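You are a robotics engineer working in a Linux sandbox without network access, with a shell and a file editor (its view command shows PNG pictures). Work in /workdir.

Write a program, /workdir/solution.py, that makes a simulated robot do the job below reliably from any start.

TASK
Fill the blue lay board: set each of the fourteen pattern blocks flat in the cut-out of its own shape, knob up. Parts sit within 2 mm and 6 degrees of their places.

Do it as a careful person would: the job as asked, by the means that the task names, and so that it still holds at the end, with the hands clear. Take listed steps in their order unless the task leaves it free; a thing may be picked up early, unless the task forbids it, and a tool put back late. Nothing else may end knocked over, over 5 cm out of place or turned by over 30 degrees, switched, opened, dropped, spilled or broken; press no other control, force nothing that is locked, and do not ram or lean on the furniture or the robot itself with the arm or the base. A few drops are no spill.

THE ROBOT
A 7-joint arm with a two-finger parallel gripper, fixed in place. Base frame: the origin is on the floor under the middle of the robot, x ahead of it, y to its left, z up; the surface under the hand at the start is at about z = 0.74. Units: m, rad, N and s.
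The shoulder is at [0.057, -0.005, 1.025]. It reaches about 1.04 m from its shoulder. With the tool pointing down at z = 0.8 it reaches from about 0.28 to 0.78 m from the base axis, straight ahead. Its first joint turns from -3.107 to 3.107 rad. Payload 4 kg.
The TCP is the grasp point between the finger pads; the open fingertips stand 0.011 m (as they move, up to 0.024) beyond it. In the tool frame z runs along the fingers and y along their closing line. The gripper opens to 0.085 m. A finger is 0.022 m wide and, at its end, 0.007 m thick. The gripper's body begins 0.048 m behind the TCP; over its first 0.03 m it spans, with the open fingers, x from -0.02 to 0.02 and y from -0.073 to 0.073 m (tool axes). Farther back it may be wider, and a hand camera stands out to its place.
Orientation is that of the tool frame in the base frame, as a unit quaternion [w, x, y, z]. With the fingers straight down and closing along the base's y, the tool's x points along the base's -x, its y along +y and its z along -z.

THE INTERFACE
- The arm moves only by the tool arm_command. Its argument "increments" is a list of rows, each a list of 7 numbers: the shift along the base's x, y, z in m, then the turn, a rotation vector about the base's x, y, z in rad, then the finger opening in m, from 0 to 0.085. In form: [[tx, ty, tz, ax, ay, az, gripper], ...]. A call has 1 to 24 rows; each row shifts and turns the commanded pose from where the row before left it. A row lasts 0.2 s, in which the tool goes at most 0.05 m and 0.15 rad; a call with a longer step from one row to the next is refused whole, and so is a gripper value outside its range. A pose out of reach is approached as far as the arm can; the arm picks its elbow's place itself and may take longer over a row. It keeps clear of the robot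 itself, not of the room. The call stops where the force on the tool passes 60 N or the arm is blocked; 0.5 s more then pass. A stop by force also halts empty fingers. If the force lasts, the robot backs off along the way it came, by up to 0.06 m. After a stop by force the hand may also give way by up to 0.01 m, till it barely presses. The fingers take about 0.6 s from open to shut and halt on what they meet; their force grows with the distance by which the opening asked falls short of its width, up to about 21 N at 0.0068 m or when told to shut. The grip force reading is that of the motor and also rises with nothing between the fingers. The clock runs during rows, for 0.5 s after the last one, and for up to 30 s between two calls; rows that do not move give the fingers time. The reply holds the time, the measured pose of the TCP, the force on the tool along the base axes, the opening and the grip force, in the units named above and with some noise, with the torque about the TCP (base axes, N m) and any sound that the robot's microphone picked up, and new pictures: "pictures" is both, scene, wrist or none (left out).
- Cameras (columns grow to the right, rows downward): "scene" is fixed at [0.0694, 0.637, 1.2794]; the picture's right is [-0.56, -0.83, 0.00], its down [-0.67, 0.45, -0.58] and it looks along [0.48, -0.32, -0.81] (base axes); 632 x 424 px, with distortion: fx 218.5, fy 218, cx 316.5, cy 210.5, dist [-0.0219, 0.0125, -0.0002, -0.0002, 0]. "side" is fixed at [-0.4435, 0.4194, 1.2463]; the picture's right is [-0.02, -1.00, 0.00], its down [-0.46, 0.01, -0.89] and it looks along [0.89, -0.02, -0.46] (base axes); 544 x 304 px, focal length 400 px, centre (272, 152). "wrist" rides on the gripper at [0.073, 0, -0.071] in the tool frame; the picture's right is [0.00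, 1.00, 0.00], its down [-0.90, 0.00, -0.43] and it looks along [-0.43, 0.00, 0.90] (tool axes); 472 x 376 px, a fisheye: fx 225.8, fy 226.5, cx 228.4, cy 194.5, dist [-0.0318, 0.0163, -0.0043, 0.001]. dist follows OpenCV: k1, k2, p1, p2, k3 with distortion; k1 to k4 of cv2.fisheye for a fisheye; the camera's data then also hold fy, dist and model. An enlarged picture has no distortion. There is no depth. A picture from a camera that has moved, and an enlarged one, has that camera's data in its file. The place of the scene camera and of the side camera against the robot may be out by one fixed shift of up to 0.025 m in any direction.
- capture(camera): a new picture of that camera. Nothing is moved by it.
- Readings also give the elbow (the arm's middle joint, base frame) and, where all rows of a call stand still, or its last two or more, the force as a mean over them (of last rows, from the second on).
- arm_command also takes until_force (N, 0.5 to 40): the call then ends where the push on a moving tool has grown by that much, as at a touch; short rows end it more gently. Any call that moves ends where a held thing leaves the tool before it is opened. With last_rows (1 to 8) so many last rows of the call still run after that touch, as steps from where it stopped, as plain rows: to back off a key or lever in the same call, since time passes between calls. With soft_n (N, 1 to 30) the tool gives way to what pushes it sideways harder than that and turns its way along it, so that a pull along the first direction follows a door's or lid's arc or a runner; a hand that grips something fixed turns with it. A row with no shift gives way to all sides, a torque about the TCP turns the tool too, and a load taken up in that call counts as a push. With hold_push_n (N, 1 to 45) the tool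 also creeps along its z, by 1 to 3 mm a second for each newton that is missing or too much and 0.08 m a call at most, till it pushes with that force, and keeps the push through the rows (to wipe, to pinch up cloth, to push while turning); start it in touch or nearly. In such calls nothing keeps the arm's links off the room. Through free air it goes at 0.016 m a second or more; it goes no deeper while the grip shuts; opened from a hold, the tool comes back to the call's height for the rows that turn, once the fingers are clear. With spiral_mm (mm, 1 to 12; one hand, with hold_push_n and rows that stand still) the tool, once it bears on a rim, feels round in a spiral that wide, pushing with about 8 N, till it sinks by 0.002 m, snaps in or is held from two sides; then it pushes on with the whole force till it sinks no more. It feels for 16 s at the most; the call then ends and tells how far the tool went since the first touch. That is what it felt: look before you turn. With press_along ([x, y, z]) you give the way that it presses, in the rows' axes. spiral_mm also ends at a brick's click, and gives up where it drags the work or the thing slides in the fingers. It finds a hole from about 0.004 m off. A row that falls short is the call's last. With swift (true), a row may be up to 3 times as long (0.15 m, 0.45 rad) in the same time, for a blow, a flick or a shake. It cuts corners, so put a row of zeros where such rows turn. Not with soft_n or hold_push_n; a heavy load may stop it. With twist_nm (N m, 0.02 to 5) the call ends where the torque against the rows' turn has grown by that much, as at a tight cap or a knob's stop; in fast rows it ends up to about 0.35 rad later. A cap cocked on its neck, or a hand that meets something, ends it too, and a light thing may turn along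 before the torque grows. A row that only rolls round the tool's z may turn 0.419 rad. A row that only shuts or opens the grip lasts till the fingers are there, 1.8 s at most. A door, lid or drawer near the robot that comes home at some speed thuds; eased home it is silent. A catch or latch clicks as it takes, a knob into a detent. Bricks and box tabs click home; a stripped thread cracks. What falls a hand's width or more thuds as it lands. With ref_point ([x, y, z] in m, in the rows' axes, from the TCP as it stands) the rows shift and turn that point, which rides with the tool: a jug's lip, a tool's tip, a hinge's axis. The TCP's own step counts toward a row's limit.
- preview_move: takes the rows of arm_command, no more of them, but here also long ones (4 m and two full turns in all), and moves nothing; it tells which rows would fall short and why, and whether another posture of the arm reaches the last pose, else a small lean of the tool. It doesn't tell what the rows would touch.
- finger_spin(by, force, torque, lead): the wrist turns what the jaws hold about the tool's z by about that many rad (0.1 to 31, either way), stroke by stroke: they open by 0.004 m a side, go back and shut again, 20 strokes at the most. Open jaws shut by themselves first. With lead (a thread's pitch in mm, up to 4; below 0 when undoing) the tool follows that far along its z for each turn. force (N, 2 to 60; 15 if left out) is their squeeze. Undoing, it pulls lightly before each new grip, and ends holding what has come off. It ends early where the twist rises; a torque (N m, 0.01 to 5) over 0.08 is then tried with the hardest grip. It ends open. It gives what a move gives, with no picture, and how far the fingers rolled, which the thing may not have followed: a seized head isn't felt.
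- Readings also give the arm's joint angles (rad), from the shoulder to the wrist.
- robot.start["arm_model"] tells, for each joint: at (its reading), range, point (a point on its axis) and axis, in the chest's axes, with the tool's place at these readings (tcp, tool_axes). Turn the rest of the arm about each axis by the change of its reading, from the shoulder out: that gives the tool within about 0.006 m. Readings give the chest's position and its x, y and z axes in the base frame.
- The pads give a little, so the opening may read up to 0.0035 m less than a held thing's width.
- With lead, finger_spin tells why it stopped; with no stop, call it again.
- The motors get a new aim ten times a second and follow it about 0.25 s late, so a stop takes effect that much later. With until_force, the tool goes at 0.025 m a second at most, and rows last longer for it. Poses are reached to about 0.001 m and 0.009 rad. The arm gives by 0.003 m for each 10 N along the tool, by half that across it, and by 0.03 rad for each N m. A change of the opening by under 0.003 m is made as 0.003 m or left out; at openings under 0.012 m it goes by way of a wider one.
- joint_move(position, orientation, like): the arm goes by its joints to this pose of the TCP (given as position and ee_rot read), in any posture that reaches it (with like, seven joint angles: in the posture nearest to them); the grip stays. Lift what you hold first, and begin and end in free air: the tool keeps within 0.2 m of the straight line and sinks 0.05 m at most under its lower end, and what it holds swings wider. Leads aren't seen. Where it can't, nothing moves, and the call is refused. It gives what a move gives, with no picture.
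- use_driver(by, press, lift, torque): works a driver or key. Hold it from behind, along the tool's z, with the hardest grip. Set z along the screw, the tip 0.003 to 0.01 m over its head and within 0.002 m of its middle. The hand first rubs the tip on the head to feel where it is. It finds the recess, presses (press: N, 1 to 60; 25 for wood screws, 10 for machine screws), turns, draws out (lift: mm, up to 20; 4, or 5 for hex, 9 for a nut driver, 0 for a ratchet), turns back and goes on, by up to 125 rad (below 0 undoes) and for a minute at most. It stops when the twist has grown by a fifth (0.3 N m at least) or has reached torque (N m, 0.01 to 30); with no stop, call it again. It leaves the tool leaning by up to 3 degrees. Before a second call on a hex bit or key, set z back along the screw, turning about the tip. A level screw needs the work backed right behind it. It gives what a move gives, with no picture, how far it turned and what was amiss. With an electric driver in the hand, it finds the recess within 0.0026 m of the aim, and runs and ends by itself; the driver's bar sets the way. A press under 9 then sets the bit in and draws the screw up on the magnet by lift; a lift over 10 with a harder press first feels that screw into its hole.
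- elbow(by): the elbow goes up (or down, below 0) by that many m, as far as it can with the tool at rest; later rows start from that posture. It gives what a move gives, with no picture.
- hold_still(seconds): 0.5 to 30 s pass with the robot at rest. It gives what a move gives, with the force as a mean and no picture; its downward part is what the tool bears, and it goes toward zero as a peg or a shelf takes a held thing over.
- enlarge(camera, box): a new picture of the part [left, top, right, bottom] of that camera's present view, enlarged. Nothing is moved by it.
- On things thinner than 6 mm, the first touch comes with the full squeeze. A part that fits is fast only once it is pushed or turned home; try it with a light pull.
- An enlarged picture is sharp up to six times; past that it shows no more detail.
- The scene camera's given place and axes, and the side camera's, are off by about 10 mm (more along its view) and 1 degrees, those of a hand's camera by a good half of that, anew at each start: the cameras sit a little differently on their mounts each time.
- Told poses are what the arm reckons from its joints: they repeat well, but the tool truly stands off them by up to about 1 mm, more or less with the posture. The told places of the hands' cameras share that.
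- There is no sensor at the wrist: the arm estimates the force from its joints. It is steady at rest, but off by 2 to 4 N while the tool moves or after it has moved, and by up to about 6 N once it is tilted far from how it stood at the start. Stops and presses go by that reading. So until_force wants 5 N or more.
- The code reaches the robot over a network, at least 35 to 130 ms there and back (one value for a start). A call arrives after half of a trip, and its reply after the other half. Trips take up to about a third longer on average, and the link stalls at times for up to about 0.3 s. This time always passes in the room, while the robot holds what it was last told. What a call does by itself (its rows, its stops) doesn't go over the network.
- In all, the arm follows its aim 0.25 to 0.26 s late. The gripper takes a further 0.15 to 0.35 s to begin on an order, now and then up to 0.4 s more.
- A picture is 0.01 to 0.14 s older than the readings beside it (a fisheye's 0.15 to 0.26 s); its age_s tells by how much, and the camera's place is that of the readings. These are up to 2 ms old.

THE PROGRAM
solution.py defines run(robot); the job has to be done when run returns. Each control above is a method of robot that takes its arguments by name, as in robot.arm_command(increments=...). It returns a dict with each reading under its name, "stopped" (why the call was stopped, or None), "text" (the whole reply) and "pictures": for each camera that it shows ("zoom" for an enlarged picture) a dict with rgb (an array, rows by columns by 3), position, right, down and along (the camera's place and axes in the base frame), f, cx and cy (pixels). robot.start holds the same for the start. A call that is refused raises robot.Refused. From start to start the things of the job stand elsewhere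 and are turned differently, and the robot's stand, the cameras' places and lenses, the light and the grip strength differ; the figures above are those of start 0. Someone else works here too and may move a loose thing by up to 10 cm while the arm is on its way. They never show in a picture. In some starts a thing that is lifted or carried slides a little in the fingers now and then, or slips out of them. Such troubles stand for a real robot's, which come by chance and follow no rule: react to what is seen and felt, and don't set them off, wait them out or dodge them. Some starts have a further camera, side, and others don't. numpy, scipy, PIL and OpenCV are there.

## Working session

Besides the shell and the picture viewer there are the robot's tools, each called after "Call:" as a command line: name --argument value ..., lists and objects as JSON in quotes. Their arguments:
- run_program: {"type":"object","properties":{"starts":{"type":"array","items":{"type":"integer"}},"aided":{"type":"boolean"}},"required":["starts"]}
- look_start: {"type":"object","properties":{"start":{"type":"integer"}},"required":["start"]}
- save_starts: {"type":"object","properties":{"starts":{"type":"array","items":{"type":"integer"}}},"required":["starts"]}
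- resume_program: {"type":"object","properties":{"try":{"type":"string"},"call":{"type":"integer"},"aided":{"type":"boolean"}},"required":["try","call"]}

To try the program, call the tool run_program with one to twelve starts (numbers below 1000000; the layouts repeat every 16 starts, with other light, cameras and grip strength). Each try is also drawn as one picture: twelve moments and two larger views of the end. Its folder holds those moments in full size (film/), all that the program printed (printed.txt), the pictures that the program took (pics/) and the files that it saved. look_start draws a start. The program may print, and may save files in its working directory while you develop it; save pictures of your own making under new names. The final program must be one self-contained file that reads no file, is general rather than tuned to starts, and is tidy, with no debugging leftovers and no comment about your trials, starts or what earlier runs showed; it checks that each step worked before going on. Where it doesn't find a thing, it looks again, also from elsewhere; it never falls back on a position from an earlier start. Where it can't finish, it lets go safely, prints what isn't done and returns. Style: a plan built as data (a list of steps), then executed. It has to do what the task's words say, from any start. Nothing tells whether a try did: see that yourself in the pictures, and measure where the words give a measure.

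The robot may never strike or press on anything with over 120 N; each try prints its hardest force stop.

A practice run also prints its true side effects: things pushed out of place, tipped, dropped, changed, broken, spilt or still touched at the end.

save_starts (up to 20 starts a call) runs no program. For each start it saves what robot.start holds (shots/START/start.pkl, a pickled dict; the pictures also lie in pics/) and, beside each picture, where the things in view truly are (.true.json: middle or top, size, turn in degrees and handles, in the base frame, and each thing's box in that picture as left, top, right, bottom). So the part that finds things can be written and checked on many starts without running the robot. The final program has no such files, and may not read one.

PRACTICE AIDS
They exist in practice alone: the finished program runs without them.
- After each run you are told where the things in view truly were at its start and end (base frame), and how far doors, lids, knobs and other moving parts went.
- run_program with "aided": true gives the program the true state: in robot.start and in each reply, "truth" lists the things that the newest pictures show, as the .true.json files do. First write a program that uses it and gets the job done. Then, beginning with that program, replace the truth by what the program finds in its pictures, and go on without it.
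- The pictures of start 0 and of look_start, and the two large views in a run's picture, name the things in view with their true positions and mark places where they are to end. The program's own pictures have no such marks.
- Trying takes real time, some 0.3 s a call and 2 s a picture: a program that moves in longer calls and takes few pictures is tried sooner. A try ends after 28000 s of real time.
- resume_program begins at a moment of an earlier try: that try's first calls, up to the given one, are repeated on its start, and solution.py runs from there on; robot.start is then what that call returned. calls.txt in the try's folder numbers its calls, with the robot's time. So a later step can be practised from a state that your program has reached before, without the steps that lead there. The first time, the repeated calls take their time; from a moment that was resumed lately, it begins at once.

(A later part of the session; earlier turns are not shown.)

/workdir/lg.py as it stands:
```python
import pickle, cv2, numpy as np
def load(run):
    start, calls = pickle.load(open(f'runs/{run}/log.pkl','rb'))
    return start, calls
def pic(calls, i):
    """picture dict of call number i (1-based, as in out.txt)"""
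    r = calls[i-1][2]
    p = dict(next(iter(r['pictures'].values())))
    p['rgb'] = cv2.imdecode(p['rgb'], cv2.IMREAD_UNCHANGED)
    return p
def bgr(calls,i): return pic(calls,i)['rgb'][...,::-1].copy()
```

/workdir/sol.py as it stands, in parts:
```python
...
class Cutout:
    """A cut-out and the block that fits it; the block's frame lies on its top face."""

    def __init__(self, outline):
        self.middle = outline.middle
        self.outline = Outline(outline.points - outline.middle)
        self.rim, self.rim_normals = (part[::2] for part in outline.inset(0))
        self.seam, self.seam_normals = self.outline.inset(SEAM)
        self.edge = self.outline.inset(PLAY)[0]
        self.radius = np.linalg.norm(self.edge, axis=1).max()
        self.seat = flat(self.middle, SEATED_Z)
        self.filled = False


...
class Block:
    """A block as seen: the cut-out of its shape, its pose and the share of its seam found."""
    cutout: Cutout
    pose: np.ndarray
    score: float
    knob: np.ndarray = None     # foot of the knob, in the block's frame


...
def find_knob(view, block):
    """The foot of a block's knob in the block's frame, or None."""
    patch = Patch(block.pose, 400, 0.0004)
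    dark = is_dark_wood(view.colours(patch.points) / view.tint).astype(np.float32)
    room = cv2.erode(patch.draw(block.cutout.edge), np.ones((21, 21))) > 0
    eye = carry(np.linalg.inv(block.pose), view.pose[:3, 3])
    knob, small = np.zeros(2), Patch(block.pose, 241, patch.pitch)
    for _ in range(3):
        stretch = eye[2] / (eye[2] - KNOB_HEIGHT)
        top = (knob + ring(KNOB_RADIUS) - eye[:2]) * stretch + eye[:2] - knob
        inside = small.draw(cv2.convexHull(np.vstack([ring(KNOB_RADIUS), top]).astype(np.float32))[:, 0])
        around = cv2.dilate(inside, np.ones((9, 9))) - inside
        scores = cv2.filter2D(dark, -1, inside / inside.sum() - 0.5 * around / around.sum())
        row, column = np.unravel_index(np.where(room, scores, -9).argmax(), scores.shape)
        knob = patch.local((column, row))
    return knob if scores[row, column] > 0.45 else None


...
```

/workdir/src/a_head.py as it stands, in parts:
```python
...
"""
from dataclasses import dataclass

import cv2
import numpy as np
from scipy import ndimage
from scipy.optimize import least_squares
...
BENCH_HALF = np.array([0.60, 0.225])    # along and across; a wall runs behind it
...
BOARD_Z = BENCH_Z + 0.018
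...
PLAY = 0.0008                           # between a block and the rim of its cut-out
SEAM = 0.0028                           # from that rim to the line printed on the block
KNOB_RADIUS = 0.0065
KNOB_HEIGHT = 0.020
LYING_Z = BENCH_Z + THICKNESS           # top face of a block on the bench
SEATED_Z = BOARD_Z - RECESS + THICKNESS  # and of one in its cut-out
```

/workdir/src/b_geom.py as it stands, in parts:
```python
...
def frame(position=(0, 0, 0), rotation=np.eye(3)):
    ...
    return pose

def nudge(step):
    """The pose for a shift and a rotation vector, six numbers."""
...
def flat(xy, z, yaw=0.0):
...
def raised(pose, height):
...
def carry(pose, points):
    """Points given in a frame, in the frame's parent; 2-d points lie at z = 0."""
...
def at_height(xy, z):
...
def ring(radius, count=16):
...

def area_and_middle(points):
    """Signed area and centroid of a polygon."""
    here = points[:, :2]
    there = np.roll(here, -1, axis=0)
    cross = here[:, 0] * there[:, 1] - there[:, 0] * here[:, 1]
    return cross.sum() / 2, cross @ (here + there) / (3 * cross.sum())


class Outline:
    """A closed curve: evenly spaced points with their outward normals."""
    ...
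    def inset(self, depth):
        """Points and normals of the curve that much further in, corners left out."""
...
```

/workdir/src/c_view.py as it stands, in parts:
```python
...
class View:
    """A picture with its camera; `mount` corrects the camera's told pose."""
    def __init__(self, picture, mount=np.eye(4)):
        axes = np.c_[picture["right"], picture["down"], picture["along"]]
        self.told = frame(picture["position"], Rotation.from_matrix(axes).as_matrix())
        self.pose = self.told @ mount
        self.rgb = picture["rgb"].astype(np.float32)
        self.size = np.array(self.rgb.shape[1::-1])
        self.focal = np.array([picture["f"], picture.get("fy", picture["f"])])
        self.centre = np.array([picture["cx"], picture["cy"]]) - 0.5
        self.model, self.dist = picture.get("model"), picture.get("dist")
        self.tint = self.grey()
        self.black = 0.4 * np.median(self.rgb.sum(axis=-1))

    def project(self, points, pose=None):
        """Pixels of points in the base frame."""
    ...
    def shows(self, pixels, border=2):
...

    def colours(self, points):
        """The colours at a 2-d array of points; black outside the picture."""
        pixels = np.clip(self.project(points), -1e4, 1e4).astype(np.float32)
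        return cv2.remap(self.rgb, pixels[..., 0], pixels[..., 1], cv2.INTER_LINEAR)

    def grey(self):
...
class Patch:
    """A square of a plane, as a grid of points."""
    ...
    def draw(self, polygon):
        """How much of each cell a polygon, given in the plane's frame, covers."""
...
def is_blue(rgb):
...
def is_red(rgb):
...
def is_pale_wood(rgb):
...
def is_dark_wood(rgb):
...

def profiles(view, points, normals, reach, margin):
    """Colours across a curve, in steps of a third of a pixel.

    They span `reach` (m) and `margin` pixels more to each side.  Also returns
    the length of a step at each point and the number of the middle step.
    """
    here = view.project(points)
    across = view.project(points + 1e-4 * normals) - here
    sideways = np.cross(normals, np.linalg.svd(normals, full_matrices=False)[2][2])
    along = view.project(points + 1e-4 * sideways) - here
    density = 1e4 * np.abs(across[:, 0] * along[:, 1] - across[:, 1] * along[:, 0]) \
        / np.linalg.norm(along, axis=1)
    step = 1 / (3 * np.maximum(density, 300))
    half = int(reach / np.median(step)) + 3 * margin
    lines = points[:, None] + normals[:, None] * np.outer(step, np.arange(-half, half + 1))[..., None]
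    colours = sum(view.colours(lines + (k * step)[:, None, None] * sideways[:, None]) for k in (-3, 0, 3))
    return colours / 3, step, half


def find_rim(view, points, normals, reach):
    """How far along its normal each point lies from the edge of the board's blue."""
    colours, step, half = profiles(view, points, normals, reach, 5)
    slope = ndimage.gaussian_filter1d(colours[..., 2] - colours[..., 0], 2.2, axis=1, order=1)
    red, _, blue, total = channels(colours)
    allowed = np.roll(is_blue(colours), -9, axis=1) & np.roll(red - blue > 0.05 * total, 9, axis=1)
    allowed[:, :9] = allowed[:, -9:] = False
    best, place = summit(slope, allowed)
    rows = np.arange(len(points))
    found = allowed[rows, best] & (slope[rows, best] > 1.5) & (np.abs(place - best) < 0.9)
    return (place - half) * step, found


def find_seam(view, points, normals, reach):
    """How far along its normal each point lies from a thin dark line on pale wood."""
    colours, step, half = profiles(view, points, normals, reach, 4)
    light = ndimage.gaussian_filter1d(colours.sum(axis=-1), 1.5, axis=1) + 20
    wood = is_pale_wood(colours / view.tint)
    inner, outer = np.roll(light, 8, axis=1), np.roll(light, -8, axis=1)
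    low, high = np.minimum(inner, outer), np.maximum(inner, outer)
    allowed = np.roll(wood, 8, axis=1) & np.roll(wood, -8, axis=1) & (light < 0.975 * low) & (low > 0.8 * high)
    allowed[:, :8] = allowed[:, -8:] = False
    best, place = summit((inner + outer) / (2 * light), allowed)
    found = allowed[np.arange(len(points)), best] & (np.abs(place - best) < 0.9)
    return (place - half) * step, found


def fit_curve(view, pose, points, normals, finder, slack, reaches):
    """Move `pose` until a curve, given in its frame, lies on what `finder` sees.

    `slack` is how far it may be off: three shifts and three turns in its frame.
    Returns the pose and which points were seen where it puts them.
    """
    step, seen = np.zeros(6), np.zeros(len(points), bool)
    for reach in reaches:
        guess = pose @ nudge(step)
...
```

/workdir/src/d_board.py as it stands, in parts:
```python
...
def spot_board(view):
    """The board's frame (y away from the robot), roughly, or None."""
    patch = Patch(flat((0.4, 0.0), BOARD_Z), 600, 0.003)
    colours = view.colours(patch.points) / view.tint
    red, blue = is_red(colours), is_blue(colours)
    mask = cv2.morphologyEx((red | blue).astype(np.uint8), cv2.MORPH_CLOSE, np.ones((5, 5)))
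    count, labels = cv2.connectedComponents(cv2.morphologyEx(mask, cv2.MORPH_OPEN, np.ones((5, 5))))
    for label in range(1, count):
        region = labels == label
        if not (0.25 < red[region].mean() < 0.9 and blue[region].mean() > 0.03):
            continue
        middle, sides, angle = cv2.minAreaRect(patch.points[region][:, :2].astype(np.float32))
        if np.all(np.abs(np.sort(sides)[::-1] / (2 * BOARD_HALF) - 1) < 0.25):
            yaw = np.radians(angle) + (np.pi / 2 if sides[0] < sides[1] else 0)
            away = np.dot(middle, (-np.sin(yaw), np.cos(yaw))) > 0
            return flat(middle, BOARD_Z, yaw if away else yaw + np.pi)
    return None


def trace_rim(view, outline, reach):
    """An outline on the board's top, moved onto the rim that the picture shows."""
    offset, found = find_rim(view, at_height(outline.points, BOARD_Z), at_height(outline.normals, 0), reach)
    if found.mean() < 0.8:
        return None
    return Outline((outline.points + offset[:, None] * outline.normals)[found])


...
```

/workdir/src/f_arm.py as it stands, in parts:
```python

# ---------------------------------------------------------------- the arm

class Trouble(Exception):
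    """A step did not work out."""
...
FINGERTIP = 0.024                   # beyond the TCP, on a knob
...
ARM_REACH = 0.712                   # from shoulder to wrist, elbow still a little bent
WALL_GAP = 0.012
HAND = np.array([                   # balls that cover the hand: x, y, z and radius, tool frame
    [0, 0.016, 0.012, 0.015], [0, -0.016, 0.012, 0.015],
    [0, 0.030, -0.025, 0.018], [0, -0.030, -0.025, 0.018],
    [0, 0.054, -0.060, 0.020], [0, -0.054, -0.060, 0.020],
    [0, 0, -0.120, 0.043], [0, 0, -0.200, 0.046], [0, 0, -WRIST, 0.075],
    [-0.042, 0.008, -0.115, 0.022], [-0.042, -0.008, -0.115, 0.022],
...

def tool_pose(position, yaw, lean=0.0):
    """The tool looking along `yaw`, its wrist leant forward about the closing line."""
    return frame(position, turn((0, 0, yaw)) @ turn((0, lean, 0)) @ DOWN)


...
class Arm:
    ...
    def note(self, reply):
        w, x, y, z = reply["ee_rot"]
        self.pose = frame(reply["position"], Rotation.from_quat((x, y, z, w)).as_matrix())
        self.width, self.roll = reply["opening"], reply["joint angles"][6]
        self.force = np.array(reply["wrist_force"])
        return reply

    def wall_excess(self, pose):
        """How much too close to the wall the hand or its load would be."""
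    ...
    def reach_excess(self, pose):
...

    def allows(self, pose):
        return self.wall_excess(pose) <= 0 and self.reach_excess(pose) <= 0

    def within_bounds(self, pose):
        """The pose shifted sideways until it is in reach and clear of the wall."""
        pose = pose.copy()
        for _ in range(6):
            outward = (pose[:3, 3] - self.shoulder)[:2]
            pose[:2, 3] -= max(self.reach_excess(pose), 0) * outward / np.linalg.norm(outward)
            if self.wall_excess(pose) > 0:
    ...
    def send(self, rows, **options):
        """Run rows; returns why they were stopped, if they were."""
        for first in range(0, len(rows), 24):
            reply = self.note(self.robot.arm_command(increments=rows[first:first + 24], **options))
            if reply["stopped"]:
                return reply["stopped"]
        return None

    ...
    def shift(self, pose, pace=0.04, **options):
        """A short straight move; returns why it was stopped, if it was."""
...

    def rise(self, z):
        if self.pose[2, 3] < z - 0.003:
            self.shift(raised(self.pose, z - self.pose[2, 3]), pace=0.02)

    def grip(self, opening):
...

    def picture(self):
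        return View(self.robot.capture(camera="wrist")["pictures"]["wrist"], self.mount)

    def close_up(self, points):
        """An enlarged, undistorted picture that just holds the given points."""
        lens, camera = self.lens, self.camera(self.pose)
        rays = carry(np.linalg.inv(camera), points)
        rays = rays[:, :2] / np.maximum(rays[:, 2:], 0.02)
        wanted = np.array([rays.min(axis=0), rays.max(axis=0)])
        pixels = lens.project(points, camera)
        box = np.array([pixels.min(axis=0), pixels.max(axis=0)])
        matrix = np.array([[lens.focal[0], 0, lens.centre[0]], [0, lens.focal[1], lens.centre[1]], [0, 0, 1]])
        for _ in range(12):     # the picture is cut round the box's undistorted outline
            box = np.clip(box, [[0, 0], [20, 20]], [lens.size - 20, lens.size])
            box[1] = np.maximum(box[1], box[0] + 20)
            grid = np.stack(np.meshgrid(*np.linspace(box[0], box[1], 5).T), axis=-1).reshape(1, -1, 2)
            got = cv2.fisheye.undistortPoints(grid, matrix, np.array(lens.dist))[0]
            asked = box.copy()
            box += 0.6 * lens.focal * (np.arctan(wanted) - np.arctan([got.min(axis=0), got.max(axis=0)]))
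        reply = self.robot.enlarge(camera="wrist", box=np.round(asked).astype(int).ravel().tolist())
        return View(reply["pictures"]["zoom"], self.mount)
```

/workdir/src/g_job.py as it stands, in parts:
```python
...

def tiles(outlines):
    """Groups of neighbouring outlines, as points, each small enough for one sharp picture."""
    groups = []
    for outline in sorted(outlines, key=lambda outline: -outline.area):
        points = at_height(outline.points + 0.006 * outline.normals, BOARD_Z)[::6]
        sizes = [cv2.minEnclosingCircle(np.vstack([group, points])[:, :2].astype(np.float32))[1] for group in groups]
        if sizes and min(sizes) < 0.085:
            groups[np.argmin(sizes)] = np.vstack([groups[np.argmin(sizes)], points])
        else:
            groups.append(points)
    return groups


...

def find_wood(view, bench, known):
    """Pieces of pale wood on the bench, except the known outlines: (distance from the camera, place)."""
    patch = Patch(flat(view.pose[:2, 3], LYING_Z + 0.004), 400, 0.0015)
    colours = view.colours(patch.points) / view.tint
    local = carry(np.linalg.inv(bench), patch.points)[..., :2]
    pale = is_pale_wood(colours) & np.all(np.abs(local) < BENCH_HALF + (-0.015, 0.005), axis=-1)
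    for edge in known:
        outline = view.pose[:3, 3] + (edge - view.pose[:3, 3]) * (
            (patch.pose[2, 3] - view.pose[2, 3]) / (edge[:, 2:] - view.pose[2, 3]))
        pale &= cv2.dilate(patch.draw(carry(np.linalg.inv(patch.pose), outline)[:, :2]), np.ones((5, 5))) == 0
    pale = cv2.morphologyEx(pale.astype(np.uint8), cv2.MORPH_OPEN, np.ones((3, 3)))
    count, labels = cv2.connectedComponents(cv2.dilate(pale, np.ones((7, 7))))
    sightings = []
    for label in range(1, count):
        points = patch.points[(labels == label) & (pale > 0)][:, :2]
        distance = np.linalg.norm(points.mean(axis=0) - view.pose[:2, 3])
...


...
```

View /workdir/v/a.png

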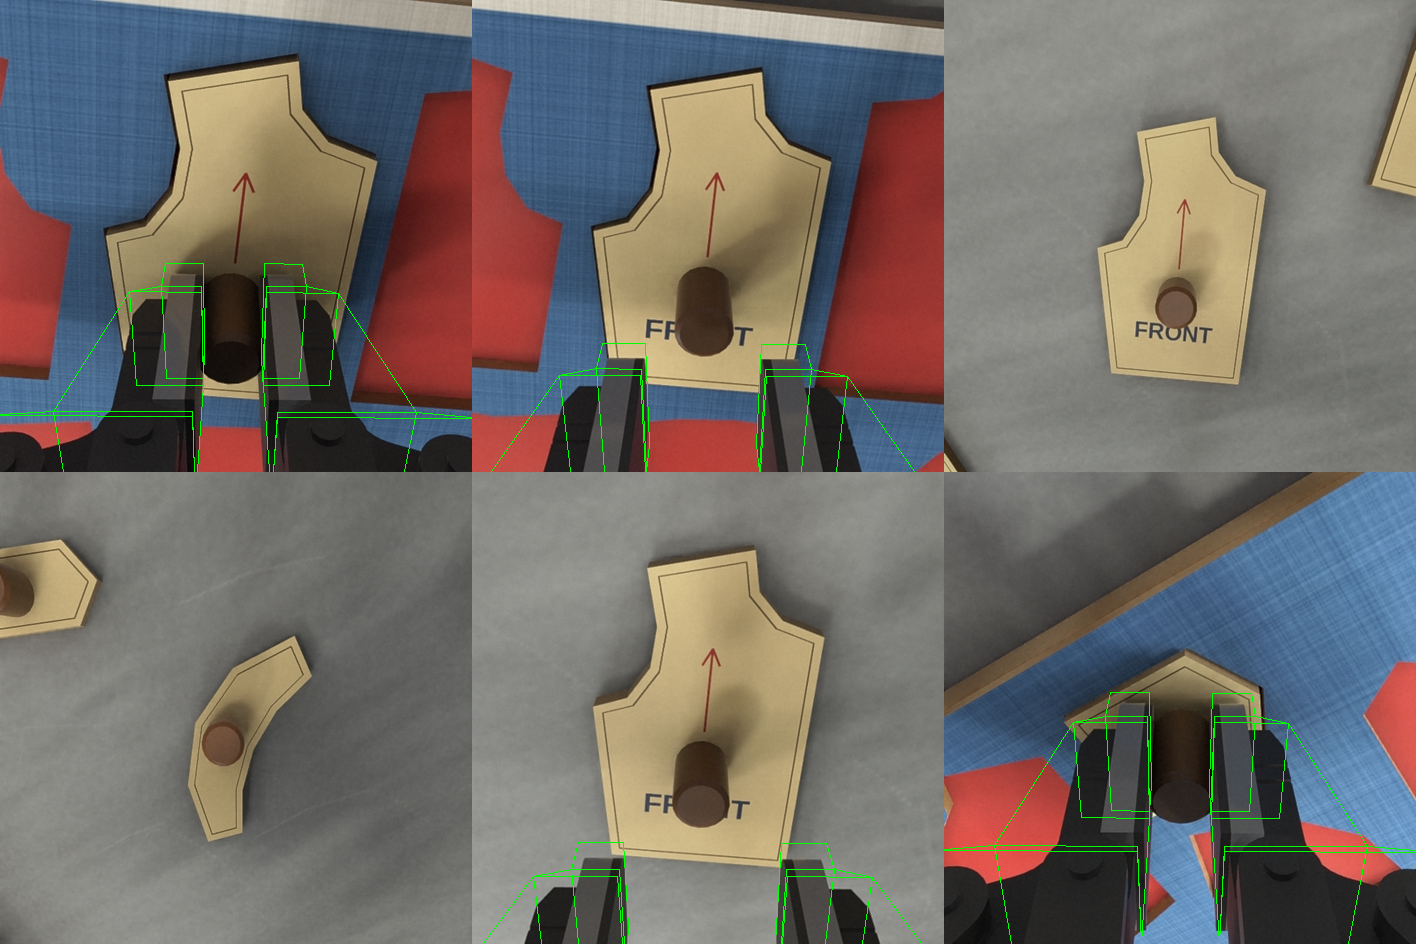

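```bash
cd /workdir && cp -r src src_v1 && python3 - <<'EOF'
import re
def sub(path, old, new):
    s=open(path).read(); assert s.count(old)==1,(path,old,s.count(old)); open(path,'w').write(s.replace(old,new))
sub('src/a_head.py','from scipy import ndimage','from scipy import fft, ndimage')
sub('src/a_head.py','from dataclasses import dataclass\n','from dataclasses import dataclass\nfrom typing import Callable\n')
sub('src/b_geom.py','''def area_and_middle''','''def rectangle(half):
    return np.array([(1, 1), (1, -1), (-1, -1), (-1, 1)]) * half


def area_and_middle''')
sub('src/c_view.py','''        self.black = 0.4 * np.median(self.rgb.sum(axis=-1))
''','''        self.covered = np.zeros(self.rgb.shape[:2], np.uint8)   # by the hand
''')
sub('src/c_view.py','''    def colours(self, points):
        """The colours at a 2-d array of points; black outside the picture."""
        pixels = np.clip(self.project(points), -1e4, 1e4).astype(np.float32)
        return cv2.remap(self.rgb, pixels[..., 0], pixels[..., 1], cv2.INTER_LINEAR)
''','''    def mask(self, polygons):
        """The pixels that polygons, given in the base frame, cover."""
        mask = np.zeros_like(self.covered)
        for polygon in polygons:
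            cv2.fillPoly(mask, [np.round(np.clip(self.project(polygon), -1e4, 1e4)).astype(np.int32)], 1)
        return mask

    def sees(self, points, hidden=0):
        """Which points lie in the picture, clear of the hand and of a further mask."""
        pixels = self.project(points)
        free = self.shows(pixels, 6)
        columns, rows = np.round(pixels[free]).astype(int).T
        free[free] = cv2.dilate(self.covered | hidden, np.ones((7, 7)))[rows, columns] == 0
        return free

    def sample(self, image, points):
        """An image of this view at a 2-d array of points; zero outside it."""
        pixels = np.clip(self.project(points), -1e4, 1e4).astype(np.float32)
        return cv2.remap(image, pixels[..., 0], pixels[..., 1], cv2.INTER_LINEAR)

    def colours(self, points):
        return self.sample(self.rgb, points)
''')
s=open('src/c_view.py').read()
s=s[:s.index('def fit_curve(')]
s=s.replace('def profiles(view, points, normals, reach, margin):','def profiles(view, points, normals, up, reach, margin):')
s=s.replace('np.cross(normals, np.linalg.svd(normals, full_matrices=False)[2][2])','np.cross(normals, up)')
s=s.replace('def find_rim(view, points, normals, reach):','def find_rim(view, points, normals, up, reach):').replace('def find_seam(view, points, normals, reach):','def find_seam(view, points, normals, up, reach):')
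s=s.replace('profiles(view, points, normals, reach,','profiles(view, points, normals, up, reach,')
s+='''def fit_curves(view, pose, curves, slack, reaches):
    """Move `pose` until curves, given in its frame, lie on what the picture shows.

    Each curve is (points, normals, finder).  `slack` is how far the pose may be
    off: three shifts and three turns in its frame.  Returns the pose and which
    points were seen where it puts them.
    """
    points, normals = (np.vstack([curve[part] for curve in curves]) for part in (0, 1))
    step, seen = np.zeros(6), np.zeros(len(points), bool)
    for reach in reaches:
        guess = pose @ nudge(step)
        up = guess[:3, 2]
        offset, found = np.hstack([finder(view, carry(guess, part), ways @ guess[:3, :2].T, up, reach)
                                   for part, ways, finder in curves])
        found = found > 0
        if found.sum() < 20:
            return guess, np.zeros(len(points), bool)
        places, ways = carry(guess, points[found]), normals[found] @ guess[:3, :2].T
        wanted = view.project(places + offset[found, None] * ways)
        along = view.project(places + 1e-4 * np.cross(up, ways)) - view.project(places)
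        across = np.c_[along[:, 1], -along[:, 0]] / np.linalg.norm(along, axis=1)[:, None]
        scale = max(0.3, 0.3 * reach * view.focal[0] / np.linalg.norm(guess[:3, 3] - view.pose[:3, 3]))

        def misses(step):
            return np.sum((view.project(carry(pose @ nudge(step), points[found])) - wanted) * across, axis=1)

        def costs(step):    # neighbouring points err alike, so each counts for little
            miss = misses(step)
            return np.r_[0.3 * np.sign(miss) * np.sqrt(np.log1p((miss / scale) ** 2)), step / slack]

        step = least_squares(costs, step, x_scale=1e-3, method="lm", max_nfev=150).x
        seen = found.copy()
        seen[found] = np.abs(misses(step)) < 0.9
    return pose @ nudge(step), seen
'''
open('src/c_view.py','w').write(s)
sub('src/d_board.py','''    offset, found = find_rim(view, at_height(outline.points, BOARD_Z), at_height(outline.normals, 0), reach)''',
'''    points, normals = at_height(outline.points, BOARD_Z), at_height(outline.normals, 0)
    offset, found = find_rim(view, points, normals, (0, 0, 1), reach)''')
sub('src/d_board.py','''    red, blue = is_red(colours), is_blue(colours)
    mask = cv2.morphologyEx((red | blue).astype(np.uint8), cv2.MORPH_CLOSE, np.ones((5, 5)))
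    count, labels = cv2.connectedComponents(cv2.morphologyEx(mask, cv2.MORPH_OPEN, np.ones((5, 5))))
    for label in range(1, count):
        region = labels == label
        if not (0.25 < red[region].mean() < 0.9 and blue[region].mean() > 0.03):
            continue
''','''    red, blue = is_red(colours), is_blue(colours)
    mask = cv2.morphologyEx((red | blue).astype(np.uint8), cv2.MORPH_CLOSE, np.ones((5, 5)))
    mask = ndimage.binary_fill_holes(mask).astype(np.uint8)
    count, labels = cv2.connectedComponents(cv2.morphologyEx(mask, cv2.MORPH_OPEN, np.ones((5, 5))))
    for label in range(1, count):
        region = labels == label
        if (red | is_pale_wood(colours))[region].mean() < 0.25 or blue[region].mean() < 0.03:
            continue
''')
s=open('src/g_job.py').read()
t=s[s.index('def tiles('):s.index('def find_wood(')]
open('src/d_board.py','a').write('\n\n'+t.rstrip()+'\n')
EOF
cat > src/e_block.py <<'EOF'


# ---------------------------------------------------------------- the blocks

# How far a block may be off a guess: three shifts and three turns.
LYING = np.array([0.004, 0.004, 0.001, 0.003, 0.003, 0.1])
IN_HAND = np.array([0.003, 0.003, 0.002, 0.015, 0.015, 0.1])
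ANYHOW = np.array([0.005, 0.005, 0.008, 0.15, 0.15, 0.1])


class Cutout:
    """A cut-out and the block that fits it; the block's frame lies on its top face."""

    def __init__(self, outline):
        self.rim, self.rim_normals = (part[::2] for part in outline.inset(0))
        shape = Outline(outline.points - outline.middle)
        self.seam, self.seam_normals = shape.inset(SEAM)
        self.edge = shape.inset(PLAY)[0]
        self.radius = np.linalg.norm(self.edge, axis=1).max()
        self.seat = flat(outline.middle, SEATED_Z)
        self.knob = None    # its foot, in the block's frame
        self.rest = None    # the block's pose once it is in
        self.failures = 0

    def misfit(self, pose, seat):
        """How far the block's edge is from its place at most, seen from above."""
        return np.linalg.norm(carry(np.linalg.inv(seat) @ pose, self.edge)[:, :2] - self.edge, axis=1).max()

    def proud(self, pose, seat):
        """How far the block's edge stands above its place at most."""
        return carry(np.linalg.inv(seat) @ pose, self.edge)[:, 2].max()

    def pattern(self, patch, yaw):
        """What the block, turned by yaw in the middle of a patch, looks like to `cues`."""
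        inside = patch.draw(carry(flat((0, 0), 0, yaw), self.edge[::3])[:, :2])
        around = cv2.dilate(inside, np.ones((7, 7))) - inside
        border = inside - cv2.erode(inside, np.ones((7, 7)))
        line = np.zeros_like(inside)
        columns, rows = np.round(carry(flat((0, 0), 0, yaw), self.seam)[:, :2] / patch.pitch).astype(int).T
        line[rows + patch.cells // 2, columns + patch.cells // 2] = 1
        return np.array([(inside / inside.sum() + border / border.sum() - around / around.sum()) / 4,
                         line / line.sum()])


@dataclass
class Block:
    """A block as seen: the cut-out of its shape, its pose and the share of its seam found."""
    cutout: Cutout
    pose: np.ndarray
    score: float

    @property
    def edge(self):
        return carry(self.pose, self.cutout.edge)


def cues(view):
    """Two images: pale wood (1, elsewhere -1, 0 if hidden), and nearness to a seam line."""
    colours = view.rgb / view.tint.astype(np.float32)
    smooth = cv2.GaussianBlur(colours, (0, 0), 0.7)
    lineless = cv2.morphologyEx(smooth, cv2.MORPH_CLOSE, np.ones((5, 5)))
    wood = is_pale_wood(lineless)
    hidden = is_dark_wood(lineless) | (view.covered > 0)
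    lines = np.clip((1 - smooth.sum(axis=-1) / (lineless.sum(axis=-1) + 1) - 0.03) / 0.05, 0, 1)
    lines *= cv2.erode(wood.astype(np.uint8), np.ones((3, 3)))
    lines = cv2.GaussianBlur(cv2.dilate(lines, np.ones((5, 5))), (0, 0), 2.0)
    return np.dstack([np.where(wood, 1, np.where(hidden, 0, -1)), lines]).astype(np.float32)


def rough_poses(view, planes, cutouts, yaws, span):
    """Likely poses of blocks of these shapes on these planes, best first: (cut-out, pose).

    `span` limits how far from a plane's origin a block's middle may lie.
    """
    image = cues(view)
    patches = [Patch(plane, 160, 0.00125) for plane in planes]
    spectra = fft.rfft2([np.moveaxis(view.sample(image, patch.points), -1, 0) for patch in patches])
    grid = Patch(np.eye(4), 160, 0.00125)
    near = np.linalg.norm(grid.points, axis=-1) <= span
    matches = []
    for cutout in cutouts:
        for yaw in yaws:
            kernel = np.conj(fft.rfft2(fft.ifftshift(cutout.pattern(grid, yaw), axes=(1, 2))))
            scores = fft.irfft2((spectra * kernel).sum(axis=1))[:, near]
            for number in np.argsort(-scores.max(axis=1))[:3]:
                cell = scores[number].argmax()
                matches.append((scores[number, cell], cutout, planes[number] @ flat(grid.points[near][cell], 0, yaw)))
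    taken = []
    for _, cutout, pose in sorted(matches, key=lambda match: -match[0]):
        edge = carry(pose, cutout.edge[::8])
        if all(other is not cutout or np.abs(edge - there).max() > 0.008 for other, there in taken):
            taken.append((cutout, edge))
            yield cutout, pose


def fit_block(view, cutout, pose, slack, reaches=(0.003, 0.002, 0.001, 0.0005)):
    pose, seen = fit_curves(view, pose, [(cutout.seam, cutout.seam_normals, find_seam)], slack, reaches)
    hidden = 0
    if cutout.knob is not None:
        hidden = view.mask([carry(pose, at_height(cutout.knob + ring(KNOB_RADIUS), z))
                            for z in np.linspace(0, KNOB_HEIGHT, 6)])
    shown = seen | view.sees(carry(pose, cutout.seam), hidden)
    return Block(cutout, pose, seen.sum() / max(shown.sum(), 0.3 * len(seen)))


def match_block(view, planes, cutouts, slack, yaws=np.arange(72) * np.pi / 36, span=0.04):
    """The likeliest blocks near these planes, best first."""
    guesses = zip(range(8), rough_poses(view, planes, cutouts, yaws, span))
    blocks = [fit_block(view, cutout, pose, slack, (0.003, 0.003, 0.002, 0.001, 0.0005))
              for _, (cutout, pose) in guesses]
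    return sorted(blocks, key=lambda block: -block.score)


def find_knob(view, block):
    """The foot of a block's knob in the block's frame, or None."""
    patch = Patch(block.pose, 400, 0.0004)
    dark = is_dark_wood(view.colours(patch.points) / view.tint).astype(np.float32)
    room = cv2.erode(patch.draw(block.cutout.edge), np.ones((21, 21))) > 0
    eye = carry(np.linalg.inv(block.pose), view.pose[:3, 3])
    knob, small = np.zeros(2), Patch(block.pose, 241, patch.pitch)
    for _ in range(3):
        stretch = eye[2] / (eye[2] - KNOB_HEIGHT)
        top = (knob + ring(KNOB_RADIUS) - eye[:2]) * stretch + eye[:2] - knob
        inside = small.draw(cv2.convexHull(np.vstack([ring(KNOB_RADIUS), top]).astype(np.float32))[:, 0])
        around = cv2.dilate(inside, np.ones((9, 9))) - inside
        scores = cv2.filter2D(dark, -1, inside / inside.sum() - 0.5 * around / around.sum())
        row, column = np.unravel_index(np.where(room, scores, -9).argmax(), scores.shape)
        knob = patch.local((column, row))
    return knob if scores[row, column] > 0.45 else None


def find_wood(view, bench, known):
    """Pieces of pale wood on the bench, except within the known polygons: (distance, place)."""
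    patch = Patch(flat(view.pose[:2, 3], LYING_Z + 0.004), 400, 0.0015)
    local = carry(np.linalg.inv(bench), patch.points)[..., :2]
    pale = is_pale_wood(view.colours(patch.points) / view.tint)
    pale &= np.all(np.abs(local) < BENCH_HALF + (-0.015, 0.005), axis=-1)
    pale &= view.sample(cv2.dilate(view.mask(known), np.ones((5, 5))), patch.points) == 0
    pale = cv2.morphologyEx(pale.astype(np.uint8), cv2.MORPH_OPEN, np.ones((3, 3)))
    count, labels = cv2.connectedComponents(cv2.dilate(pale, np.ones((7, 7))))
    sightings = []
    for label in range(1, count):
        points = patch.points[(labels == label) & (pale > 0)][:, :2]
        distance = np.linalg.norm(points.mean(axis=0) - view.pose[:2, 3])
        if len(points) * patch.pitch ** 2 > 2.5e-4 and distance < 0.26:
            sightings.append((distance, points.mean(axis=0)))
    return sightings
EOF
python3 - <<'EOF'
def sub(path, old, new):
    s=open(path).read(); assert s.count(old)==1,(path,old,s.count(old)); open(path,'w').write(s.replace(old,new))
P='/workdir/src/f_arm.py'
sub(P,'''

# ---------------------------------------------------------------- the arm''' if False else '\n# ---------------------------------------------------------------- the arm','\n\n# ---------------------------------------------------------------- the arm')
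sub(P,'''WALL_GAP = 0.012
''','''WALL_GAP = 0.012
CLEAR_Z = SEATED_Z + KNOB_HEIGHT + 0.012    # fingertips and load stay above this on their way
FINGER = [(FINGERTIP, 0.007), (0.015, 0.007), (0.013, 0.012),   # z and thickness there
          (-0.018, 0.014), (-0.026, 0.032), (-0.045, 0.045)]
''')
sub(P,'''def tool_pose(''','''def finger_slices(opening):
    """Cross-sections of the two fingers, four corners each, in the tool frame."""
    return np.array([[at_height(rectangle((0.010, thickness / 2)) + (0, side * (opening + thickness) / 2), z)
                      for z, thickness in FINGER] for side in (1, -1)])


def tool_pose(''')
sub(P,'''        self.force = np.array(reply["wrist_force"])
''','')
sub(P,'''    def allows(self, pose):
        return self.wall_excess(pose) <= 0 and self.reach_excess(pose) <= 0
''','''    def allows(self, pose):
        lowest = (carry(pose, HAND[4:, :3])[:, 2] - HAND[4:, 3]).min()
        return self.wall_excess(pose) <= 0 and self.reach_excess(pose) <= 0 and lowest > CLEAR_Z - 0.005

    def aloft(self, pose):
        """The pose raised, where needed, until fingertips and load clear all knobs."""
        points = np.vstack([finger_slices(self.opening)[:, 0].reshape(-1, 3) + (0, 0, 0.006), self.load])
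        return raised(pose, max(CLEAR_Z - carry(pose, points)[:, 2].min(), 0))
''')
sub(P,'''            if reply["stopped"]:
''','''            if len(self.load) and self.width < KNOB_RADIUS:
                raise Trouble("a block slipped out of the fingers")
            if reply["stopped"]:
''')
sub(P,'''    def rise(self, z):
        if self.pose[2, 3] < z - 0.003:
            self.shift(raised(self.pose, z - self.pose[2, 3]), pace=0.02)
''','''    def rise(self):
        pose = self.aloft(self.pose)
        if pose[2, 3] > self.pose[2, 3] + 0.002 and self.shift(pose, pace=0.02):
            raise Trouble("the hand was stopped on its way up")
''')
sub(P,'''    def picture(self):
        return View(self.robot.capture(camera="wrist")["pictures"]["wrist"], self.mount)
''','''    def view(self, picture):
        view = View(picture, self.mount)
        for finger in carry(self.pose, finger_slices(self.width)):
            for pair in zip(finger, finger[1:]):
                pixels = np.round(view.project(np.vstack(pair))).astype(np.int32)
                cv2.fillPoly(view.covered, [cv2.convexHull(pixels)], 1)
        return view

    def picture(self):
        return self.view(self.robot.capture(camera="wrist")["pictures"]["wrist"])
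''')
sub(P,'''        return View(reply["pictures"]["zoom"], self.mount)''','''        return self.view(reply["pictures"]["zoom"])''')
EOF
python3 -c "
import pickle
from lg import *
s,c=load('006_start1')
print(list(s.keys())); print(list(c[51][2].keys())); print(c[51][2]['text'][:900]); print(list(c[49][2].keys()))"
```

```text
['stopped', 'text', 'clock', 'position', 'ee_rot', 'wrist_force', 'wrist_torque', 'opening', 'grasp_force', 'joint angles', 'elbow', 'chest position', 'chest axes', 'truth', 'pictures', 'arm_model']
['stopped', 'text', 'clock', 'position', 'ee_rot', 'wrist_force', 'mean force', 'wrist_torque', 'opening', 'grasp_force', 'joint angles', 'elbow', "joints allow a turn about the tool's z of", 'chest position', 'chest axes', 'truth', 'pictures']
clock: 40.5
position: [0.485, 0.3798, 0.7711]
ee_rot: [-0.002, 0.991, -0.131, -0.002]
wrist_force: [1.4, 0.5, 2.2]
mean force: [1.38, 0.51, 2.04]
wrist_torque: [-0.27, -0.1, 0.05]
opening: 0.0281
grasp_force: 0.0
joint angles: [0.473, 0.969, -0.483, 1.36, 0.49, 0.93, -1.333]
elbow: [0.3699, 0.1519, 1.2651]
joints allow a turn about the tool's z of: [2.793, -4.712]
chest position: [-0.0, 0.0, 1.0248]
chest axes: [[1.0, 0.0, 0.0], [0.0, 1.0, 0.0], [0.0, 0.0, 1.0]]
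['stopped', 'text', '3.22 times; it has an f, cx and cy of its own', 'truth', 'pictures']
```

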